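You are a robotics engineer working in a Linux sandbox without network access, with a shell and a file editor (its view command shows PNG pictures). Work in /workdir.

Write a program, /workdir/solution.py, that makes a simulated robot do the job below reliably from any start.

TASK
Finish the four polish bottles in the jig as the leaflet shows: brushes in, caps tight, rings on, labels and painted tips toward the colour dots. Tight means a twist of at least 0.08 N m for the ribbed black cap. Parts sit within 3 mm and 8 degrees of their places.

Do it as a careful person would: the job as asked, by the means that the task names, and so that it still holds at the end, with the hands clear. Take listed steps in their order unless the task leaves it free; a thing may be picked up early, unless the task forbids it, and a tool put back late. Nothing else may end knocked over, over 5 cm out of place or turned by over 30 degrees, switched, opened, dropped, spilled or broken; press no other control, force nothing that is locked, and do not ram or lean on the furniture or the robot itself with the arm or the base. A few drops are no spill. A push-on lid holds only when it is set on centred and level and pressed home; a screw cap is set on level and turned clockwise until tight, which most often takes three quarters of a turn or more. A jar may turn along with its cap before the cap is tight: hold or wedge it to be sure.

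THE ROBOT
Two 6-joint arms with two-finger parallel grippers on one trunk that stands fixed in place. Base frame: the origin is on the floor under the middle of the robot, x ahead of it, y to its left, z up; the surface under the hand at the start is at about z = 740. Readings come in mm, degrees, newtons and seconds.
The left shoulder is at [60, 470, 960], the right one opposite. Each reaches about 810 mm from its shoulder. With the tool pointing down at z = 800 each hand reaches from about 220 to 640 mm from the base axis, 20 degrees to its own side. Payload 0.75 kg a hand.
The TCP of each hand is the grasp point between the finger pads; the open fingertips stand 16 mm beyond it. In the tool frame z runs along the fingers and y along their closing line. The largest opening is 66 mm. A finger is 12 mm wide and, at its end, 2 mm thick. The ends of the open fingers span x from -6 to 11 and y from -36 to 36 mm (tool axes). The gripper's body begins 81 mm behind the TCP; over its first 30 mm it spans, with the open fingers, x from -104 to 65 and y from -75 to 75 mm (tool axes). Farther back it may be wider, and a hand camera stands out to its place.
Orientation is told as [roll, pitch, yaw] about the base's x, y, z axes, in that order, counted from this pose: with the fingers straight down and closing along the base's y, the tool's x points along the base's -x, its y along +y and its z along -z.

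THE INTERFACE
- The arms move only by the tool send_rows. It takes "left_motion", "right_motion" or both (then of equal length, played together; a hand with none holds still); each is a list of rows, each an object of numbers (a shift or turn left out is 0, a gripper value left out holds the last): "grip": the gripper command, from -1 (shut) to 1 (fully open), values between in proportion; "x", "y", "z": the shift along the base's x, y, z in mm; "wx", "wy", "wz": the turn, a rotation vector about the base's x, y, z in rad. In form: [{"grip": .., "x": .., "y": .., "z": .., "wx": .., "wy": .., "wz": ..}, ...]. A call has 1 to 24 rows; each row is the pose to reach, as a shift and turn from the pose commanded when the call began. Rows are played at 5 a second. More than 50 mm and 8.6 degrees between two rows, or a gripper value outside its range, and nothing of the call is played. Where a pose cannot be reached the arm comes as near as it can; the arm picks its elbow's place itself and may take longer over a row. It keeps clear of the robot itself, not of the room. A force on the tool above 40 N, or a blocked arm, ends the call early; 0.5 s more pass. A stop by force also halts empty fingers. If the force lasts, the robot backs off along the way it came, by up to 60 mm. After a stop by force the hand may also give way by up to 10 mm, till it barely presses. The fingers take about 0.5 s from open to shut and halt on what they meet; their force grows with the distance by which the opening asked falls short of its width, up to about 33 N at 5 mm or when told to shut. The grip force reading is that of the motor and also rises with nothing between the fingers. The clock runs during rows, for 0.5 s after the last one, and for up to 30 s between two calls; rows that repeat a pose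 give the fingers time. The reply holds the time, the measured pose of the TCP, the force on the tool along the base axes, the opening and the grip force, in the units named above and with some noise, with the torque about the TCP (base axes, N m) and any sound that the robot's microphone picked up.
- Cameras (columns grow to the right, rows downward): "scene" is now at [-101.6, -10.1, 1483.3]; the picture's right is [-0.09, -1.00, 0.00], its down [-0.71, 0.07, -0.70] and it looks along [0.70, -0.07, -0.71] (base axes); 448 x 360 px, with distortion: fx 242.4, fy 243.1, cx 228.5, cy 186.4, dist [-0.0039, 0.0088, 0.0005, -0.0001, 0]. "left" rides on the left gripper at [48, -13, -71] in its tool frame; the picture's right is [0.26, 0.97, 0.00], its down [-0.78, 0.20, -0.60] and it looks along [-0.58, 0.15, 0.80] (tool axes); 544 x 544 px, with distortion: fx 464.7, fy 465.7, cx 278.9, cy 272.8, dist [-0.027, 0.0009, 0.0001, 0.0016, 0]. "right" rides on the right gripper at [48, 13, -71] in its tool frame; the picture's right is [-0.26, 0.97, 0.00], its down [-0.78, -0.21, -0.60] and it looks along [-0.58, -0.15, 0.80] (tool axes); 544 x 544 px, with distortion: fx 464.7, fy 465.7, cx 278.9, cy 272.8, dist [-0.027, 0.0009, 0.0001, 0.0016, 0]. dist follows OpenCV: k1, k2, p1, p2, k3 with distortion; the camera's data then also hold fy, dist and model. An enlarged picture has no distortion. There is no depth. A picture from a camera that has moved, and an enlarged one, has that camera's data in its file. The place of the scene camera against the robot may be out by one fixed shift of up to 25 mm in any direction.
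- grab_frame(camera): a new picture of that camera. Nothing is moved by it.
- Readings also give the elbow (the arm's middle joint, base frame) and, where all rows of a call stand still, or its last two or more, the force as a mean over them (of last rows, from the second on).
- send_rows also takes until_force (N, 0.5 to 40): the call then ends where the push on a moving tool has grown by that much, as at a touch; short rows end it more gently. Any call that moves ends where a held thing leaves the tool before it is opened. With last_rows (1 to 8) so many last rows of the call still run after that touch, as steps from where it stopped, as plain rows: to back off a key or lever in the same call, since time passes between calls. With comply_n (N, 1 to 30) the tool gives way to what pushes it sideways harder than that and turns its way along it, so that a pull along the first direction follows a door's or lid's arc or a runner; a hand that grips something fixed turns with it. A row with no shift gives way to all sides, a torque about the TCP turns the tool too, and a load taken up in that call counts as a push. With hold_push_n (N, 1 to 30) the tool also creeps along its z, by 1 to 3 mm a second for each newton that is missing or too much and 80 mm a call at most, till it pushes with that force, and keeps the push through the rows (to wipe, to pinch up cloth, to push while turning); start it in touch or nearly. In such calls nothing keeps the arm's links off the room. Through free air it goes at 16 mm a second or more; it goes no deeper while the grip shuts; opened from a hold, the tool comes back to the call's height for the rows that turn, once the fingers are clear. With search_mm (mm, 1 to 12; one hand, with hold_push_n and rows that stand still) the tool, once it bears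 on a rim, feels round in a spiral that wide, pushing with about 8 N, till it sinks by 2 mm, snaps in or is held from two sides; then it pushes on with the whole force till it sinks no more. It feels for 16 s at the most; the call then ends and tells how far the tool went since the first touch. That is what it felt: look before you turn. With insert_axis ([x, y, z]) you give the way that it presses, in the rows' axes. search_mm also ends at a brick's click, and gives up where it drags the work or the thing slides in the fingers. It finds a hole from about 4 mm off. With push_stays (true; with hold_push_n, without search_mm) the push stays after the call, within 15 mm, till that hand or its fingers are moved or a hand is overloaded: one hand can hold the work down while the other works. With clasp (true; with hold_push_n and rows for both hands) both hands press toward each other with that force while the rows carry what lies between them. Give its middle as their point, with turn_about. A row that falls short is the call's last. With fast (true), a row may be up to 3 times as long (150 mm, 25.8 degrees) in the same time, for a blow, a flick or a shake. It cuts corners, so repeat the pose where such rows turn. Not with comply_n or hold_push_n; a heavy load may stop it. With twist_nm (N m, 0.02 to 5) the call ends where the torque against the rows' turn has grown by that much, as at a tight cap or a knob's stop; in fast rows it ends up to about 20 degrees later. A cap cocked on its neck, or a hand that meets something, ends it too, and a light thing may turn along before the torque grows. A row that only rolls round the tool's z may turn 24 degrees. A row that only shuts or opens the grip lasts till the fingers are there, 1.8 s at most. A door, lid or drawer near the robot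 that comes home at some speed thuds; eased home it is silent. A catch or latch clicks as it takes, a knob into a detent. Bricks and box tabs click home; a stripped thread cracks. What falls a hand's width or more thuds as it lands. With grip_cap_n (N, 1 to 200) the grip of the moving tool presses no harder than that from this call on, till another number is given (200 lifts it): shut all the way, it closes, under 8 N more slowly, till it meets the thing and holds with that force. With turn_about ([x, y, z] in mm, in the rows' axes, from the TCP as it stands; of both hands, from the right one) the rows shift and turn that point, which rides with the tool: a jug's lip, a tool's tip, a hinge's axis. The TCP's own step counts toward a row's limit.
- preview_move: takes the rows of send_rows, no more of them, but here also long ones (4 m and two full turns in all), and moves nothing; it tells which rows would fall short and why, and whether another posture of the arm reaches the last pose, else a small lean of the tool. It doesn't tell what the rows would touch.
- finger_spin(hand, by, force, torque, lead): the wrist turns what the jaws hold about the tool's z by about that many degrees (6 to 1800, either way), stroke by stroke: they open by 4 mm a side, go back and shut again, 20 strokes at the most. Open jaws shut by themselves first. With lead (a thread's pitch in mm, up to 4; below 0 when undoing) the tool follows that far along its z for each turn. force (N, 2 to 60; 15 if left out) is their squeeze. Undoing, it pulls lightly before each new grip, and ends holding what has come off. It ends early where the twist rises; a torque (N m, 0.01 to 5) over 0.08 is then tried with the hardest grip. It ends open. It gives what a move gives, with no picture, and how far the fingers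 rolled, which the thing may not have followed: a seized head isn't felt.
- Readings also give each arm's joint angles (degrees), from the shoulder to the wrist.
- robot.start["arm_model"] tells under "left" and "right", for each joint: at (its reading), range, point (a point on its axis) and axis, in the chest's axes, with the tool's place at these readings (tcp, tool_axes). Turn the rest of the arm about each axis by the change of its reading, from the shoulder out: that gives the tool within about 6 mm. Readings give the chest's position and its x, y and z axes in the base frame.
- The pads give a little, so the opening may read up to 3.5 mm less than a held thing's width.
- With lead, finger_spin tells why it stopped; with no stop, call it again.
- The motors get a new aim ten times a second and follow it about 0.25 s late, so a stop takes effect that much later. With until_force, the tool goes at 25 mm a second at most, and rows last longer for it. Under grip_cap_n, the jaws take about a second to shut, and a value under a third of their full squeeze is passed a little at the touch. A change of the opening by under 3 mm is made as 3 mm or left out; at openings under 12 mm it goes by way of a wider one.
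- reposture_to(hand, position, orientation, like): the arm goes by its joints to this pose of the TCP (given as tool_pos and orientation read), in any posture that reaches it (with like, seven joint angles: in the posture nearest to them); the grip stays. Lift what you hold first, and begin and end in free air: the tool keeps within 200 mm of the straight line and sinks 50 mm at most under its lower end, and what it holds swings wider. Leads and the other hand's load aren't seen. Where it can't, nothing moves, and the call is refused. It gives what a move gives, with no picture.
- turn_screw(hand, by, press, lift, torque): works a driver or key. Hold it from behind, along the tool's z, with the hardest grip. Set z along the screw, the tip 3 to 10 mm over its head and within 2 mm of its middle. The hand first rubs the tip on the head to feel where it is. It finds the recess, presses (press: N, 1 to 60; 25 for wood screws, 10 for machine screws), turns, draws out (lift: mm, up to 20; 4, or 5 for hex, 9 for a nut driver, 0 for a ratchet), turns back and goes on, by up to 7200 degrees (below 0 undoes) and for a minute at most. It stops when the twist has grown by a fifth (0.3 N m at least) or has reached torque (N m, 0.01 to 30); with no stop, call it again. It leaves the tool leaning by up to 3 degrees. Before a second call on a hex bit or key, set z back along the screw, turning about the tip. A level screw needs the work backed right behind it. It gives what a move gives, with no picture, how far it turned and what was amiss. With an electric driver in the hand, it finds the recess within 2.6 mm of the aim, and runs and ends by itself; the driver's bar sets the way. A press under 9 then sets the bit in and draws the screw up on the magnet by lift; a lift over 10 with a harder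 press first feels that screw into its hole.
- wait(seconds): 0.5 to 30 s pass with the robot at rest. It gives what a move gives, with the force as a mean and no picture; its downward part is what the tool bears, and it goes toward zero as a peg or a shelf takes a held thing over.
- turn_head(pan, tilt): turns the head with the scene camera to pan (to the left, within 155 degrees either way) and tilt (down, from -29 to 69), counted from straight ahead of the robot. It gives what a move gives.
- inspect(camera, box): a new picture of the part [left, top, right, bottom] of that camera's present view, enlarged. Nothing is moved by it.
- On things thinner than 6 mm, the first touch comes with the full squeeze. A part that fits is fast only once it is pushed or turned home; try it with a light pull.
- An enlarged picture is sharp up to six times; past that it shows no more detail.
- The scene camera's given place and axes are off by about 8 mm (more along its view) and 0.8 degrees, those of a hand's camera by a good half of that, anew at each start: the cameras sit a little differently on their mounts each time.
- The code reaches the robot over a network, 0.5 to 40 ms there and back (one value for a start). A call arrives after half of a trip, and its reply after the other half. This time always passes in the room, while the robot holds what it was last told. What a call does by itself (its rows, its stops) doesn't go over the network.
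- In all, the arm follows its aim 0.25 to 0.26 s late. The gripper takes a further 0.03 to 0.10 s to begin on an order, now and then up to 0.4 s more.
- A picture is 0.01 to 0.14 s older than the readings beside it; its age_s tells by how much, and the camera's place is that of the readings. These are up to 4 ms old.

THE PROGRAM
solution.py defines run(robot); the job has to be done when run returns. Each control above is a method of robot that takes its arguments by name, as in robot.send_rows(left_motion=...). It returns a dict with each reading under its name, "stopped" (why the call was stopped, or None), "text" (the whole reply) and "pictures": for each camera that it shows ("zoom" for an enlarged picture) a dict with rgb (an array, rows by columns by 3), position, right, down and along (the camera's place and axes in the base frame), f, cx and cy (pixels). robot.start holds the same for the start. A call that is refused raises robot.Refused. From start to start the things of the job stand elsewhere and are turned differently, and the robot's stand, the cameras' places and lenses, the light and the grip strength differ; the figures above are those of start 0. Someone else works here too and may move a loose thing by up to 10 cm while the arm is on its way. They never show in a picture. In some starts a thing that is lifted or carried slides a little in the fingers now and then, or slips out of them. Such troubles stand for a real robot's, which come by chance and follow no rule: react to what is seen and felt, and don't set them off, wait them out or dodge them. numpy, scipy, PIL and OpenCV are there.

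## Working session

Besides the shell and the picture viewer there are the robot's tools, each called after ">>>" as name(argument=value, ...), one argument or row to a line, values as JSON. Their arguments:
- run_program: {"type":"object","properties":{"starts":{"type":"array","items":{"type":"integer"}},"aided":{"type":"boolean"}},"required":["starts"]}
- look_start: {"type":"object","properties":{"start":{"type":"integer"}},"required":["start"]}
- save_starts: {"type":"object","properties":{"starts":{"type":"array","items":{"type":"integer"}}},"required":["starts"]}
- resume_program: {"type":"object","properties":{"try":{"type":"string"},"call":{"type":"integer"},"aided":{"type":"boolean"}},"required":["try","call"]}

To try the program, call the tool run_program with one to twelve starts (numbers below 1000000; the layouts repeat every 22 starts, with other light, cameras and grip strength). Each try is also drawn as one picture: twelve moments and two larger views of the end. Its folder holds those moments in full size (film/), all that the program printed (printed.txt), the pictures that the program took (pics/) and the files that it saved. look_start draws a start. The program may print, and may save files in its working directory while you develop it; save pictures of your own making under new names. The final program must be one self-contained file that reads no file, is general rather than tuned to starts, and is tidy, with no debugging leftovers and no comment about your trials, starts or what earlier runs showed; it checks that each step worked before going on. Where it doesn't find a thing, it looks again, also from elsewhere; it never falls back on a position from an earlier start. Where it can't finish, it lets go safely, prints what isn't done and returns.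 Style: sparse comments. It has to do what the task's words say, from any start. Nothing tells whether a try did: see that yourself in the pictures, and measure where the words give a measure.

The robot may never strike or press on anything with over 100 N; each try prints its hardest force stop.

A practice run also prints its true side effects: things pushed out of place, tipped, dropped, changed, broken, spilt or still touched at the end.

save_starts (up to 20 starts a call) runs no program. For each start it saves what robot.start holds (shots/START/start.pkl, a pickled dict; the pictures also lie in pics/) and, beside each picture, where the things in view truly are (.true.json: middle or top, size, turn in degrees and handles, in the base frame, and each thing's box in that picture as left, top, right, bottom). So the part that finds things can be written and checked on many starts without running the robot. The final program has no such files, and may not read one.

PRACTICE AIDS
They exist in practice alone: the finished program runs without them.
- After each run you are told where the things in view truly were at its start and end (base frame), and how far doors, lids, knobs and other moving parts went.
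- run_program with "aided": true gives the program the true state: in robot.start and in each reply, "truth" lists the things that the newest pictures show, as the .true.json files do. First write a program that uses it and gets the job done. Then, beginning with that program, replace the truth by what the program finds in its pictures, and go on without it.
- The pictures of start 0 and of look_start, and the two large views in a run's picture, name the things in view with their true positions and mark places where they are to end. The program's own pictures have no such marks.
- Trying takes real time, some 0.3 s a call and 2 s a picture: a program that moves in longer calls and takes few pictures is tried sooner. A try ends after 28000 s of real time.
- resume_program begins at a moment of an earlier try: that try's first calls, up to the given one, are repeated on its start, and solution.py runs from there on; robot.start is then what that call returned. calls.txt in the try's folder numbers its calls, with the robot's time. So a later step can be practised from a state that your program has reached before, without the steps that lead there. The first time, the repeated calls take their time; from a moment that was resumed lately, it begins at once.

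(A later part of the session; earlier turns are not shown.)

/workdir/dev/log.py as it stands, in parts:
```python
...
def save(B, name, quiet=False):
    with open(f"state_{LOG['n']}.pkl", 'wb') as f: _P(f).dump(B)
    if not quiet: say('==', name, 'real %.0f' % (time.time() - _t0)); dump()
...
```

>>> run_program(
  starts=[2000,2001,2002,2003,2004,2005,2006,2007,2008,2009,2010],
  aided=false,
)

```text
start 2000: the program ran to its end; ended at 2035 s after 1341 calls; force stops 0; side effects: none; picture: runs/049_start2000/film.png
truly, at the start (base frame, mm): capping jig middle [544.0, 99.0, 752.0], turned -39.0 degrees; square pink bottle middle [669.0, 300.0, 772.0], turned -143.0 degrees; pink swatch ring middle [539.0, 378.0, 753.0], turned -101.0 degrees; square teal bottle middle [477.0, 272.0, 772.0], turned -90.0 degrees; teal swatch ring middle [656.0, 372.0, 753.0], turned 4.0 degrees; square purple bottle middle [731.0, 253.0, 765.0], turned 91.0 degrees; bottle brush middle [609.0, -209.0, 778.0], turned -90.0 degrees; purple swatch ring middle [478.0, 327.0, 753.0], turned 175.0 degrees; square orange bottle middle [543.0, 272.0, 772.0], turned -90.0 degrees; bottle brush middle [675.0, -209.0, 778.0], turned -90.0 degrees; orange swatch ring middle [608.0, 375.0, 753.0], turned -6.0 degrees; ribbed black cap middle [453.0, -243.0, 758.0], turned 22.0 degrees; ribbed black cap middle [561.0, -365.0, 750.0], turned 142.0 degrees; ribbed black cap middle [483.0, -179.0, 758.0], turned -67.0 degrees; ribbed black cap middle [526.0, -262.0, 758.0], turned 148.0 degrees; bottle board middle [576.0, 310.0, 744.0], turned -90.0 degrees
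truly, at the end (base frame, mm): capping jig middle [342.0, 20.0, 752.0], turned -69.0 degrees; square pink bottle middle [307.0, 122.0, 773.0], turned -69.0 degrees; pink swatch ring middle [297.0, 120.0, 790.0], turned -69.0 degrees; square teal bottle middle [332.0, 55.0, 773.0], turned -70.0 degrees; teal swatch ring middle [323.0, 51.0, 790.0], turned -67.0 degrees; square purple bottle middle [358.0, -13.0, 773.0], turned -72.0 degrees; purple swatch ring middle [348.0, -16.0, 790.0], turned -69.0 degrees; square orange bottle middle [383.0, -81.0, 773.0], turned -69.0 degrees; orange swatch ring middle [373.0, -85.0, 790.0], turned -70.0 degrees; ribbed black cap middle [307.0, 122.0, 803.0], turned -73.0 degrees; ribbed black cap middle [383.0, -81.0, 803.0], turned -84.0 degrees; ribbed black cap middle [332.0, 55.0, 803.0], turned -70.0 degrees; ribbed black cap middle [358.0, -13.0, 803.0], turned -29.0 degrees; black powder jar middle [446.0, -490.0, 761.0], turned -90.0 degrees; purple powder jar middle [446.0, -555.0, 761.0], turned -90.0 degrees; yellow powder jar middle [511.0, -490.0, 761.0], turned -90.0 degrees
All four bottles are finished.

start 2001: the program ran to its end; ended at 1984 s after 1304 calls; force stops 0; side effects: none; picture: runs/049_start2001/film.png
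truly, at the start (base frame, mm): capping jig middle [578.0, 59.0, 752.0], turned 82.0 degrees; square pink bottle middle [574.0, 284.0, 772.0], turned -4.0 degrees; pink swatch ring middle [542.0, 348.0, 753.0], turned -90.0 degrees; square teal bottle middle [477.0, 272.0, 772.0], turned -90.0 degrees; teal swatch ring middle [692.0, 364.0, 753.0], turned 14.0 degrees; square purple bottle middle [633.0, 257.0, 772.0], turned 114.0 degrees; bottle brush middle [609.0, -209.0, 778.0], turned -90.0 degrees; purple swatch ring middle [476.0, 348.0, 753.0], turned -90.0 degrees; square orange bottle middle [525.0, 242.0, 772.0], turned -164.0 degrees; bottle brush middle [675.0, -209.0, 778.0], turned -90.0 degrees; orange swatch ring middle [643.0, 352.0, 753.0], turned -178.0 degrees; ribbed black cap middle [515.0, -338.0, 750.0], turned -46.0 degrees; ribbed black cap middle [419.0, -209.0, 750.0], turned -176.0 degrees; ribbed black cap middle [412.0, -263.0, 750.0], turned -156.0 degrees; ribbed black cap middle [551.0, -157.0, 750.0], turned 80.0 degrees; bottle board middle [576.0, 310.0, 744.0], turned -90.0 degrees
truly, at the end (base frame, mm): capping jig middle [354.0, 9.0, 752.0], turned 112.0 degrees; square pink bottle middle [392.0, -93.0, 773.0], turned 112.0 degrees; pink swatch ring middle [402.0, -90.0, 790.0], turned 111.0 degrees; square teal bottle middle [365.0, -25.0, 773.0], turned 112.0 degrees; teal swatch ring middle [374.0, -20.0, 790.0], turned 112.0 degrees; square purple bottle middle [337.0, 42.0, 773.0], turned 112.0 degrees; purple swatch ring middle [347.0, 47.0, 790.0], turned 112.0 degrees; square orange bottle middle [311.0, 109.0, 773.0], turned 112.0 degrees; orange swatch ring middle [321.0, 112.0, 790.0], turned 112.0 degrees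; ribbed black cap middle [365.0, -25.0, 803.0], turned -169.0 degrees; ribbed black cap middle [311.0, 109.0, 803.0], turned -142.0 degrees; ribbed black cap middle [392.0, -93.0, 803.0], turned -133.0 degrees; ribbed black cap middle [337.0, 42.0, 803.0], turned -29.0 degrees; black powder jar middle [446.0, -490.0, 761.0], turned -90.0 degrees; purple powder jar middle [446.0, -555.0, 761.0], turned -90.0 degrees; yellow powder jar middle [511.0, -490.0, 761.0], turned -90.0 degrees
All four bottles are finished.

start 2002: the program ran to its end; ended at 2169 s after 1387 calls; force stops 0; side effects: none; picture: runs/049_start2002/film.png
truly, at the start (base frame, mm): capping jig middle [527.0, 71.0, 752.0], turned -37.0 degrees; square pink bottle middle [625.0, 238.0, 772.0], turned 152.0 degrees; pink swatch ring middle [542.0, 348.0, 753.0], turned -90.0 degrees; square teal bottle middle [477.0, 272.0, 772.0], turned -90.0 degrees; bottle brush middle [543.0, -209.0, 778.0], turned -90.0 degrees; teal swatch ring middle [713.0, 373.0, 753.0], turned -60.0 degrees; square purple bottle middle [702.0, 277.0, 772.0], turned 101.0 degrees; bottle brush middle [609.0, -209.0, 778.0], turned -90.0 degrees; purple swatch ring middle [476.0, 348.0, 753.0], turned -90.0 degrees; square orange bottle middle [623.0, 296.0, 772.0], turned 150.0 degrees; bottle brush middle [675.0, -209.0, 778.0], turned -90.0 degrees; orange swatch ring middle [538.0, 293.0, 753.0], turned -14.0 degrees; ribbed black cap middle [396.0, -312.0, 750.0], turned -11.0 degrees; ribbed black cap middle [530.0, -243.0, 758.0], turned 138.0 degrees; ribbed black cap middle [432.0, -275.0, 755.0], turned 119.0 degrees; ribbed black cap middle [446.0, -241.0, 758.0], turned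 -25.0 degrees
truly, at the end (base frame, mm): capping jig middle [322.0, 16.0, 752.0], turned -72.0 degrees; square pink bottle middle [292.0, 120.0, 773.0], turned -72.0 degrees; pink swatch ring middle [282.0, 118.0, 790.0], turned -73.0 degrees; square teal bottle middle [314.0, 51.0, 773.0], turned -72.0 degrees; teal swatch ring middle [800.0, 355.0, 745.0], turned -63.0 degrees; square purple bottle middle [336.0, -17.0, 773.0], turned -72.0 degrees; purple swatch ring middle [326.0, -19.0, 790.0], turned -73.0 degrees; square orange bottle middle [357.0, -87.0, 773.0], turned -72.0 degrees; orange swatch ring middle [347.0, -91.0, 790.0], turned -72.0 degrees; ribbed black cap middle [292.0, 120.0, 803.0], turned 159.0 degrees; ribbed black cap middle [336.0, -17.0, 803.0], turned -35.0 degrees; ribbed black cap middle [357.0, -87.0, 803.0], turned 92.0 degrees; ribbed black cap middle [314.0, 51.0, 803.0], turned -27.0 degrees; black powder jar middle [446.0, -490.0, 761.0], turned -90.0 degrees; purple powder jar middle [446.0, -555.0, 761.0], turned -90.0 degrees; yellow powder jar middle [511.0, -490.0, 761.0], turned -90.0 degrees
Not done (no way to grasp the ring): ring of the teal place.

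start 2003: the program ran to its end; ended at 2013 s after 1345 calls; force stops 0; side effects: none; picture: runs/049_start2003/film.png
truly, at the start (base frame, mm): capping jig middle [538.0, 131.0, 752.0], turned 13.0 degrees; square pink bottle middle [609.0, 272.0, 772.0], turned -90.0 degrees; pink swatch ring middle [542.0, 348.0, 753.0], turned -90.0 degrees; square teal bottle middle [477.0, 272.0, 772.0], turned -90.0 degrees; bottle brush middle [543.0, -209.0, 778.0], turned -90.0 degrees; teal swatch ring middle [686.0, 369.0, 753.0], turned 0.0 degrees; square purple bottle middle [669.0, 243.0, 772.0], turned -24.0 degrees; bottle brush middle [609.0, -209.0, 778.0], turned -90.0 degrees; purple swatch ring middle [476.0, 348.0, 753.0], turned -90.0 degrees; square orange bottle middle [543.0, 272.0, 772.0], turned -90.0 degrees; bottle brush middle [675.0, -209.0, 778.0], turned -90.0 degrees; orange swatch ring middle [608.0, 348.0, 753.0], turned -90.0 degrees; ribbed black cap middle [496.0, -156.0, 754.0], turned 46.0 degrees; ribbed black cap middle [427.0, -161.0, 750.0], turned 153.0 degrees; ribbed black cap middle [459.0, -339.0, 750.0], turned -56.0 degrees; ribbed black cap middle [498.0, -295.0, 758.0], turned 150.0 degrees
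truly, at the end (base frame, mm): capping jig middle [352.0, -10.0, 752.0], turned 60.0 degrees; square pink bottle middle [296.0, -102.0, 773.0], turned 60.0 degrees; pink swatch ring middle [306.0, -107.0, 790.0], turned 61.0 degrees; square teal bottle middle [332.0, -40.0, 773.0], turned 60.0 degrees; teal swatch ring middle [342.0, -45.0, 790.0], turned 61.0 degrees; square purple bottle middle [367.0, 22.0, 773.0], turned 61.0 degrees; purple swatch ring middle [377.0, 16.0, 790.0], turned 61.0 degrees; square orange bottle middle [403.0, 86.0, 773.0], turned 60.0 degrees; orange swatch ring middle [411.0, 81.0, 790.0], turned 60.0 degrees; ribbed black cap middle [403.0, 86.0, 803.0], turned -76.0 degrees; ribbed black cap middle [367.0, 22.0, 803.0], turned 7.0 degrees; ribbed black cap middle [296.0, -102.0, 803.0], turned 180.0 degrees; ribbed black cap middle [332.0, -40.0, 803.0], turned -44.0 degrees; black powder jar middle [446.0, -490.0, 761.0], turned -90.0 degrees; purple powder jar middle [446.0, -555.0, 761.0], turned -90.0 degrees; yellow powder jar middle [511.0, -490.0, 761.0], turned -90.0 degrees
All four bottles are finished.

start 2004: the program ran to its end; ended at 2100 s after 1367 calls; force stops 0; side effects: none; picture: runs/049_start2004/film.png
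truly, at the start (base frame, mm): capping jig middle [552.0, -5.0, 752.0], turned 156.0 degrees; square pink bottle middle [614.0, 304.0, 772.0], turned -18.0 degrees; pink swatch ring middle [673.0, 313.0, 753.0], turned 88.0 degrees; square teal bottle middle [477.0, 272.0, 772.0], turned -90.0 degrees; bottle brush middle [538.0, -197.0, 778.0], turned -90.0 degrees; teal swatch ring middle [708.0, 381.0, 754.0], turned -9.0 degrees; square purple bottle middle [557.0, 323.0, 772.0], turned -68.0 degrees; bottle brush middle [604.0, -196.0, 778.0], turned -90.0 degrees; purple swatch ring middle [620.0, 365.0, 753.0], turned -82.0 degrees; square orange bottle middle [552.0, 241.0, 772.0], turned 4.0 degrees; bottle brush middle [670.0, -196.0, 778.0], turned -90.0 degrees; orange swatch ring middle [538.0, 385.0, 754.0], turned -14.0 degrees; ribbed black cap middle [491.0, -252.0, 758.0], turned 108.0 degrees; ribbed black cap middle [539.0, -269.0, 766.0], turned -90.0 degrees; ribbed black cap middle [493.0, -395.0, 750.0], turned -85.0 degrees; ribbed black cap middle [416.0, -369.0, 750.0], turned -111.0 degrees
truly, at the end (base frame, mm): capping jig middle [345.0, 9.0, 752.0], turned 116.0 degrees; square pink bottle middle [390.0, -89.0, 773.0], turned 117.0 degrees; pink swatch ring middle [400.0, -84.0, 790.0], turned 117.0 degrees; square teal bottle middle [358.0, -25.0, 773.0], turned 119.0 degrees; teal swatch ring middle [367.0, -20.0, 790.0], turned 116.0 degrees; square purple bottle middle [326.0, 40.0, 773.0], turned 116.0 degrees; purple swatch ring middle [336.0, 46.0, 790.0], turned 117.0 degrees; square orange bottle middle [294.0, 105.0, 773.0], turned 115.0 degrees; orange swatch ring middle [304.0, 110.0, 790.0], turned 116.0 degrees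; ribbed black cap middle [326.0, 40.0, 803.0], turned -63.0 degrees; ribbed black cap middle [294.0, 105.0, 803.0], turned 173.0 degrees; ribbed black cap middle [358.0, -25.0, 803.0], turned 89.0 degrees; ribbed black cap middle [390.0, -89.0, 803.0], turned 121.0 degrees; black powder jar middle [446.0, -490.0, 761.0], turned -90.0 degrees; purple powder jar middle [446.0, -555.0, 761.0], turned -90.0 degrees; yellow powder jar middle [511.0, -490.0, 761.0], turned -90.0 degrees
All four bottles are finished.

start 2005: the program ran to its end; ended at 1986 s after 1291 calls; force stops 0; side effects: none; picture: runs/049_start2005/film.png
truly, at the start (base frame, mm): capping jig middle [566.0, 30.0, 752.0], turned -90.0 degrees; square pink bottle middle [526.0, 223.0, 769.0], turned -46.0 degrees; pink swatch ring middle [551.0, 301.0, 753.0], turned -105.0 degrees; square teal bottle middle [476.0, 293.0, 772.0], turned 149.0 degrees; bottle brush middle [543.0, -209.0, 778.0], turned -90.0 degrees; teal swatch ring middle [674.0, 348.0, 753.0], turned -90.0 degrees; square purple bottle middle [630.0, 297.0, 772.0], turned -136.0 degrees; bottle brush middle [609.0, -209.0, 778.0], turned -90.0 degrees; purple swatch ring middle [477.0, 364.0, 753.0], turned -95.0 degrees; square orange bottle middle [647.0, 203.0, 754.0], turned -142.0 degrees; bottle brush middle [675.0, -209.0, 778.0], turned -90.0 degrees; orange swatch ring middle [575.0, 401.0, 747.0], turned -176.0 degrees; ribbed black cap middle [544.0, -291.0, 758.0], turned -129.0 degrees; ribbed black cap middle [398.0, -200.0, 750.0], turned -2.0 degrees; ribbed black cap middle [483.0, -264.0, 758.0], turned 65.0 degrees; ribbed black cap middle [675.0, -281.0, 766.0], turned -90.0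 degrees
truly, at the end (base frame, mm): capping jig middle [338.0, -9.0, 752.0], turned -78.0 degrees; square pink bottle middle [318.0, 97.0, 773.0], turned -78.0 degrees; pink swatch ring middle [308.0, 96.0, 790.0], turned -78.0 degrees; square teal bottle middle [333.0, 27.0, 773.0], turned -78.0 degrees; teal swatch ring middle [323.0, 24.0, 790.0], turned -75.0 degrees; square purple bottle middle [349.0, -43.0, 773.0], turned -78.0 degrees; purple swatch ring middle [338.0, -46.0, 790.0], turned -78.0 degrees; square orange bottle middle [364.0, -115.0, 773.0], turned -78.0 degrees; orange swatch ring middle [355.0, -117.0, 790.0], turned -78.0 degrees; ribbed black cap middle [349.0, -43.0, 803.0], turned -46.0 degrees; ribbed black cap middle [318.0, 97.0, 803.0], turned 168.0 degrees; ribbed black cap middle [333.0, 27.0, 803.0], turned -33.0 degrees; ribbed black cap middle [364.0, -115.0, 803.0], turned 101.0 degrees; black powder jar middle [446.0, -490.0, 761.0], turned -90.0 degrees; purple powder jar middle [446.0, -555.0, 761.0], turned -90.0 degrees; yellow powder jar middle [511.0, -490.0, 761.0], turned -90.0 degrees
All four bottles are finished.

start 2006: the program ran to its end; ended at 2364 s after 1571 calls; force stops 0; side effects: none; picture: runs/049_start2006/film.png
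truly, at the start (base frame, mm): capping jig middle [544.0, -64.0, 752.0], turned -171.0 degrees; square pink bottle middle [485.0, 290.0, 772.0], turned -171.0 degrees; bottle brush middle [477.0, -209.0, 778.0], turned -90.0 degrees; pink swatch ring middle [487.0, 231.0, 753.0], turned -11.0 degrees; square teal bottle middle [577.0, 419.0, 754.0], turned -106.0 degrees; bottle brush middle [543.0, -209.0, 778.0], turned -90.0 degrees; teal swatch ring middle [593.0, 310.0, 753.0], turned 27.0 degrees; square purple bottle middle [529.0, 308.0, 772.0], turned -92.0 degrees; bottle brush middle [609.0, -209.0, 778.0], turned -90.0 degrees; purple swatch ring middle [476.0, 348.0, 753.0], turned -90.0 degrees; square orange bottle middle [624.0, 220.0, 768.0], turned 142.0 degrees; bottle brush middle [675.0, -209.0, 778.0], turned -90.0 degrees; orange swatch ring middle [690.0, 277.0, 753.0], turned -25.0 degrees; ribbed black cap middle [495.0, -252.0, 758.0], turned 85.0 degrees; ribbed black cap middle [398.0, -272.0, 750.0], turned -23.0 degrees; ribbed black cap middle [555.0, -324.0, 755.0], turned -59.0 degrees
truly, at the end (base frame, mm): capping jig middle [334.0, -15.0, 752.0], turned -113.0 degrees; square pink bottle middle [379.0, 83.0, 773.0], turned -113.0 degrees; pink swatch ring middle [369.0, 87.0, 790.0], turned -113.0 degrees; square teal bottle middle [351.0, 18.0, 773.0], turned -113.0 degrees; teal swatch ring middle [341.0, 23.0, 790.0], turned -112.0 degrees; square purple bottle middle [322.0, -48.0, 773.0], turned -113.0 degrees; purple swatch ring middle [312.0, -45.0, 790.0], turned -114.0 degrees; square orange bottle middle [293.0, -115.0, 773.0], turned -113.0 degrees; orange swatch ring middle [282.0, -111.0, 790.0], turned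 -113.0 degrees; ribbed black cap middle [322.0, -48.0, 803.0], turned -38.0 degrees; ribbed black cap middle [351.0, 18.0, 803.0], turned -139.0 degrees; ribbed black cap middle [379.0, 83.0, 803.0], turned -106.0 degrees; ribbed black cap middle [293.0, -115.0, 803.0], turned 171.0 degrees; black powder jar middle [446.0, -490.0, 761.0], turned -90.0 degrees; purple powder jar middle [446.0, -555.0, 761.0], turned -90.0 degrees; yellow powder jar middle [511.0, -490.0, 761.0], turned -90.0 degrees
All four bottles are finished.

start 2007: the program ran to its end; ended at 2079 s after 1347 calls; force stops 0; side effects: none; picture: runs/049_start2007/film.png
truly, at the start (base frame, mm): capping jig middle [530.0, 61.0, 752.0], turned 42.0 degrees; square pink bottle middle [493.0, 342.0, 772.0], turned 163.0 degrees; bottle brush middle [477.0, -209.0, 778.0], turned -90.0 degrees; pink swatch ring middle [585.0, 376.0, 753.0], turned -38.0 degrees; square teal bottle middle [514.0, 422.0, 754.0], turned -81.0 degrees; bottle brush middle [543.0, -209.0, 778.0], turned -90.0 degrees; teal swatch ring middle [680.0, 329.0, 753.0], turned 56.0 degrees; square purple bottle middle [485.0, 261.0, 772.0], turned -42.0 degrees; bottle brush middle [609.0, -209.0, 778.0], turned -90.0 degrees; purple swatch ring middle [641.0, 403.0, 747.0], turned -176.0 degrees; square orange bottle middle [553.0, 294.0, 772.0], turned 67.0 degrees; bottle brush middle [675.0, -209.0, 778.0], turned -90.0 degrees; orange swatch ring middle [556.0, 223.0, 749.0], turned -62.0 degrees; ribbed black cap middle [445.0, -129.0, 750.0], turned -49.0 degrees; ribbed black cap middle [518.0, -258.0, 758.0], turned 133.0 degrees; ribbed black cap middle [499.0, -304.0, 758.0],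 turned 132.0 degrees
truly, at the end (base frame, mm): capping jig middle [346.0, -11.0, 752.0], turned 74.0 degrees; square pink bottle middle [314.0, -114.0, 773.0], turned 75.0 degrees; pink swatch ring middle [325.0, -116.0, 790.0], turned 75.0 degrees; square teal bottle middle [334.0, -44.0, 773.0], turned 74.0 degrees; teal swatch ring middle [344.0, -47.0, 790.0], turned 75.0 degrees; square purple bottle middle [352.0, 25.0, 773.0], turned 74.0 degrees; purple swatch ring middle [363.0, 23.0, 790.0], turned 74.0 degrees; square orange bottle middle [372.0, 94.0, 773.0], turned 75.0 degrees; orange swatch ring middle [383.0, 93.0, 790.0], turned 77.0 degrees; ribbed black cap middle [352.0, 25.0, 803.0], turned 135.0 degrees; ribbed black cap middle [334.0, -44.0, 803.0], turned -45.0 degrees; ribbed black cap middle [314.0, -114.0, 803.0], turned -16.0 degrees; ribbed black cap middle [372.0, 94.0, 803.0], turned -45.0 degrees; black powder jar middle [446.0, -490.0, 761.0], turned -90.0 degrees; purple powder jar middle [446.0, -555.0, 761.0], turned -90.0 degrees; yellow powder jar middle [511.0, -490.0, 761.0], turned -90.0 degrees
All four bottles are finished.

start 2008: the program ran to its end; ended at 2144 s after 1382 calls; force stops 0; side effects: none; picture: runs/049_start2008/film.png
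truly, at the start (base frame, mm): capping jig middle [566.0, -39.0, 752.0], turned -6.0 degrees; square pink bottle middle [645.0, 267.0, 772.0], turned 3.0 degrees; pink swatch ring middle [542.0, 348.0, 753.0], turned -90.0 degrees; square teal bottle middle [466.0, 195.0, 754.0], turned -99.0 degrees; bottle brush middle [543.0, -209.0, 778.0], turned -90.0 degrees; teal swatch ring middle [635.0, 395.0, 749.0], turned 108.0 degrees; square purple bottle middle [705.0, 300.0, 772.0], turned 171.0 degrees; bottle brush middle [609.0, -209.0, 778.0], turned -90.0 degrees; purple swatch ring middle [476.0, 348.0, 753.0], turned -90.0 degrees; square orange bottle middle [707.0, 353.0, 772.0], turned 112.0 degrees; bottle brush middle [675.0, -209.0, 778.0], turned -90.0 degrees; orange swatch ring middle [554.0, 289.0, 753.0], turned 142.0 degrees; ribbed black cap middle [532.0, -367.0, 750.0], turned 108.0 degrees; ribbed black cap middle [531.0, -170.0, 757.0], turned 83.0 degrees; ribbed black cap middle [448.0, -244.0, 758.0], turned -89.0 degrees; ribbed black cap middle [530.0, -278.0, 758.0], turned 157.0 degrees
truly, at the end (base frame, mm): capping jig middle [344.0, -18.0, 752.0], turned 75.0 degrees; square pink bottle middle [313.0, -121.0, 773.0], turned 75.0 degrees; pink swatch ring middle [324.0, -124.0, 790.0], turned 75.0 degrees; square teal bottle middle [331.0, -51.0, 773.0], turned 75.0 degrees; teal swatch ring middle [341.0, -55.0, 790.0], turned 75.0 degrees; square purple bottle middle [350.0, 18.0, 773.0], turned 75.0 degrees; purple swatch ring middle [360.0, 17.0, 790.0], turned 76.0 degrees; square orange bottle middle [369.0, 88.0, 773.0], turned 75.0 degrees; orange swatch ring middle [379.0, 85.0, 790.0], turned 75.0 degrees; ribbed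 black cap middle [331.0, -51.0, 803.0], turned -135.0 degrees; ribbed black cap middle [369.0, 88.0, 803.0], turned -80.0 degrees; ribbed black cap middle [313.0, -121.0, 803.0], turned 89.0 degrees; ribbed black cap middle [350.0, 18.0, 803.0], turned -44.0 degrees; black powder jar middle [446.0, -490.0, 761.0], turned -90.0 degrees; purple powder jar middle [446.0, -555.0, 761.0], turned -90.0 degrees; yellow powder jar middle [511.0, -490.0, 761.0], turned -90.0 degrees
All four bottles are finished.

start 2009: the program ran to its end; ended at 2079 s after 1351 calls; force stops 0; side effects: none; picture: runs/049_start2009/film.png
truly, at the start (base frame, mm): capping jig middle [548.0, -37.0, 752.0], turned 168.0 degrees; square pink bottle middle [620.0, 267.0, 772.0], turned -88.0 degrees; bottle brush middle [477.0, -209.0, 778.0], turned -90.0 degrees; pink swatch ring middle [628.0, 226.0, 751.0], turned 89.0 degrees; square teal bottle middle [488.0, 263.0, 772.0], turned -88.0 degrees; bottle brush middle [543.0, -209.0, 778.0], turned -90.0 degrees; teal swatch ring middle [704.0, 275.0, 753.0], turned 8.0 degrees; square purple bottle middle [562.0, 312.0, 772.0], turned 131.0 degrees; bottle brush middle [609.0, -209.0, 778.0], turned -90.0 degrees; purple swatch ring middle [494.0, 390.0, 747.0], turned -137.0 degrees; square orange bottle middle [554.0, 265.0, 772.0], turned -88.0 degrees; bottle brush middle [675.0, -209.0, 778.0], turned -90.0 degrees; orange swatch ring middle [580.0, 392.0, 748.0], turned 134.0 degrees; ribbed black cap middle [505.0, -294.0, 758.0], turned 21.0 degrees; ribbed black cap middle [563.0, -359.0, 750.0], turned 92.0 degrees; ribbed black cap middle [444.0, -286.0, 758.0], turned 4.0 degrees
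truly, at the end (base frame, mm): capping jig middle [349.0, 21.0, 752.0], turned 111.0 degrees; square pink bottle middle [384.0, -81.0, 773.0], turned 111.0 degrees; pink swatch ring middle [395.0, -76.0, 790.0], turned 111.0 degrees; square teal bottle middle [360.0, -13.0, 773.0], turned 111.0 degrees; teal swatch ring middle [370.0, -9.0, 790.0], turned 111.0 degrees; square purple bottle middle [334.0, 54.0, 773.0], turned 109.0 degrees; purple swatch ring middle [344.0, 59.0, 790.0], turned 112.0 degrees; square orange bottle middle [309.0, 121.0, 773.0], turned 111.0 degrees; orange swatch ring middle [318.0, 126.0, 790.0], turned 111.0 degrees; ribbed black cap middle [334.0, 54.0, 803.0], turned -65.0 degrees; ribbed black cap middle [309.0, 121.0, 803.0], turned 25.0 degrees; ribbed black cap middle [360.0, -13.0, 803.0], turned -54.0 degrees; ribbed black cap middle [384.0, -81.0, 803.0], turned 1.0 degrees; black powder jar middle [446.0, -490.0, 761.0], turned -90.0 degrees; purple powder jar middle [446.0, -555.0, 761.0], turned -90.0 degrees; yellow powder jar middle [511.0, -490.0, 761.0], turned -90.0 degrees
All four bottles are finished.

start 2010: the program ran to its end; ended at 2234 s after 1435 calls; force stops 0; side effects: none; picture: runs/049_start2010/film.png
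truly, at the start (base frame, mm): capping jig middle [553.0, 94.0, 752.0], turned -6.0 degrees; square pink bottle middle [606.0, 269.0, 772.0], turned -88.0 degrees; pink swatch ring middle [536.0, 343.0, 753.0], turned -88.0 degrees; square teal bottle middle [474.0, 265.0, 772.0], turned -88.0 degrees; bottle brush middle [543.0, -209.0, 778.0], turned -90.0 degrees; teal swatch ring middle [649.0, 369.0, 753.0], turned 86.0 degrees; square purple bottle middle [713.0, 203.0, 754.0], turned 27.0 degrees; bottle brush middle [609.0, -209.0, 778.0], turned -90.0 degrees; purple swatch ring middle [470.0, 341.0, 753.0], turned -88.0 degrees; square orange bottle middle [527.0, 252.0, 772.0], turned 153.0 degrees; bottle brush middle [675.0, -209.0, 778.0], turned -90.0 degrees; orange swatch ring middle [603.0, 314.0, 753.0], turned -78.0 degrees; ribbed black cap middle [546.0, -245.0, 758.0], turned 117.0 degrees; ribbed black cap middle [419.0, -273.0, 750.0], turned -175.0 degrees; ribbed black cap middle [543.0, -305.0, 758.0], turned 148.0 degrees; ribbed black cap middle [461.0, -360.0, 750.0], turned 52.0 degrees
truly, at the end (base frame, mm): capping jig middle [360.0, 43.0, 752.0], turned -61.0 degrees; square pink bottle middle [310.0, 139.0, 773.0], turned -59.0 degrees; pink swatch ring middle [301.0, 134.0, 790.0], turned -60.0 degrees; square teal bottle middle [345.0, 76.0, 773.0], turned -62.0 degrees; teal swatch ring middle [336.0, 71.0, 790.0], turned -61.0 degrees; square purple bottle middle [380.0, 12.0, 773.0], turned -61.0 degrees; purple swatch ring middle [370.0, 6.0, 790.0], turned -61.0 degrees; square orange bottle middle [416.0, -49.0, 773.0], turned -61.0 degrees; orange swatch ring middle [407.0, -55.0, 790.0], turned -61.0 degrees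; ribbed black cap middle [416.0, -49.0, 803.0], turned -45.0 degrees; ribbed black cap middle [310.0, 139.0, 803.0], turned -68.0 degrees; ribbed black cap middle [380.0, 12.0, 803.0], turned -75.0 degrees; ribbed black cap middle [345.0, 76.0, 803.0], turned -167.0 degrees; black powder jar middle [446.0, -490.0, 761.0], turned -90.0 degrees; purple powder jar middle [446.0, -555.0, 761.0], turned -90.0 degrees; yellow powder jar middle [511.0, -490.0, 761.0], turned -90.0 degrees
All four bottles are finished.
```

```bash
cd /workdir && md5sum solution.py && ls runs/049_start2002 runs/049_start2002/film && cat runs/049_start2002/printed.txt && wc -l runs/049_start2002/calls.txt && ls runs/049_start2002/pics | wc -l
```

```text
a2b047c47bd23e70d8b023470224e7b7  solution.py
runs/049_start2002:
calls.txt
film
film.png
pics
printed.txt
solution.py

runs/049_start2002/film:
00_0s.png
01_59s.png
02_116s.png
03_192s.png
04_304s.png
05_481s.png
06_774s.png
07_952s.png
08_1171s.png
09_1444s.png
10_1784s.png
11_2169s.png
Not done (no way to grasp the ring): ring of the teal place.
1387 runs/049_start2002/calls.txt
402
```

View /workdir/runs/049_start2002/film.png

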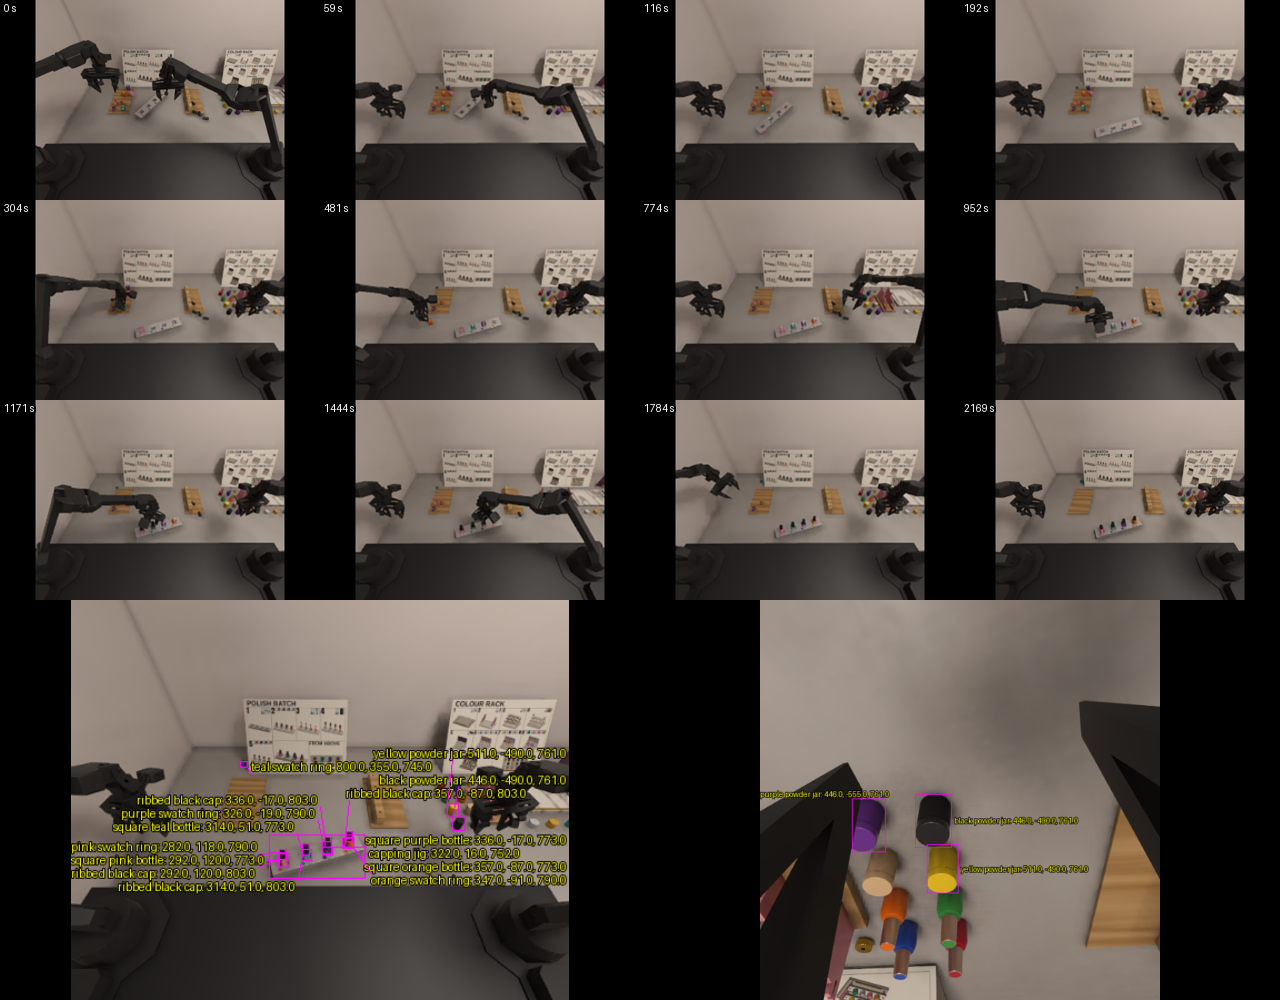

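```bash
cd /workdir && python3 - <<'E'
from PIL import Image
import glob
fs=sorted(glob.glob('runs/049_start2002/film/*.png'))
ims=[Image.open(f) for f in fs]
print(ims[0].size)
W,H=ims[0].size
box=(int(W*0.24),int(H*0.33),int(W*0.46),int(H*0.62))
out=Image.new('RGB',(4*400,3*420))
for i,im in enumerate(ims):
    out.paste(im.crop(box).resize((400,420),Image.LANCZOS),((i%4)*400,(i//4)*420))
out.save('m1.png')
E
ls runs/049_start2002/pics | tail -120 | head -120 | tr '\n' ' '; sed -n 1,5p runs/049_start2002/calls.txt
```

```text
(640, 400)
182_zoom.json 182_zoom.png 192_zoom.json 192_zoom.png 210_zoom.json 210_zoom.png 212_zoom.json 212_zoom.png 216_zoom.json 216_zoom.png 219_zoom.json 219_zoom.png 223_zoom.json 223_zoom.png 232_zoom.json 232_zoom.png 244_zoom.json 244_zoom.png 253_zoom.json 253_zoom.png 273_zoom.json 273_zoom.png 277_zoom.json 277_zoom.png 279_zoom.json 279_zoom.png 282_zoom.json 282_zoom.png 290_zoom.json 290_zoom.png 303_zoom.json 303_zoom.png 313_zoom.json 313_zoom.png 328_zoom.json 328_zoom.png 331_zoom.json 331_zoom.png 333_zoom.json 333_zoom.png 335_zoom.json 335_zoom.png 345_zoom.json 345_zoom.png 368_zoom.json 368_zoom.png 373_zoom.json 373_zoom.png 375_zoom.json 375_zoom.png 377_zoom.json 377_zoom.png 385_zoom.json 385_zoom.png 404_zoom.json 404_zoom.png 408_zoom.json 408_zoom.png 411_zoom.json 411_zoom.png 413_zoom.json 413_zoom.png 424_zoom.json 424_zoom.png 445_zoom.json 445_zoom.png 447_zoom.json 447_zoom.png 449_zoom.json 449_zoom.png 451_zoom.json 451_zoom.png 453_zoom.json 453_zoom.png 462_zoom.json 462_zoom.png 482_zoom.json 482_zoom.png 484_zoom.json 484_zoom.png 486_zoom.json 486_zoom.png 490_zoom.json 490_zoom.png 499_zoom.json 499_zoom.png 509_zoom.json 509_zoom.png 519_zoom.json 519_zoom.png 555_zoom.json 555_zoom.png 673_zoom.json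 673_zoom.png 677_zoom.json 677_zoom.png 680_zoom.json 680_zoom.png 682_zoom.json 682_zoom.png 690_zoom.json 690_zoom.png 703_zoom.json 703_zoom.png 712_zoom.json 712_zoom.png 739_zoom.json 739_zoom.png 855_zoom.json 855_zoom.png 859_zoom.json 859_zoom.png 861_zoom.json 861_zoom.png 863_zoom.json 863_zoom.png 874_zoom.json 874_zoom.png 895_zoom.json 895_zoom.png 1 2.8 s send_rows
2 6.7 s send_rows
3 6.7 s inspect
4 6.8 s inspect
5 11.6 s send_rows
```

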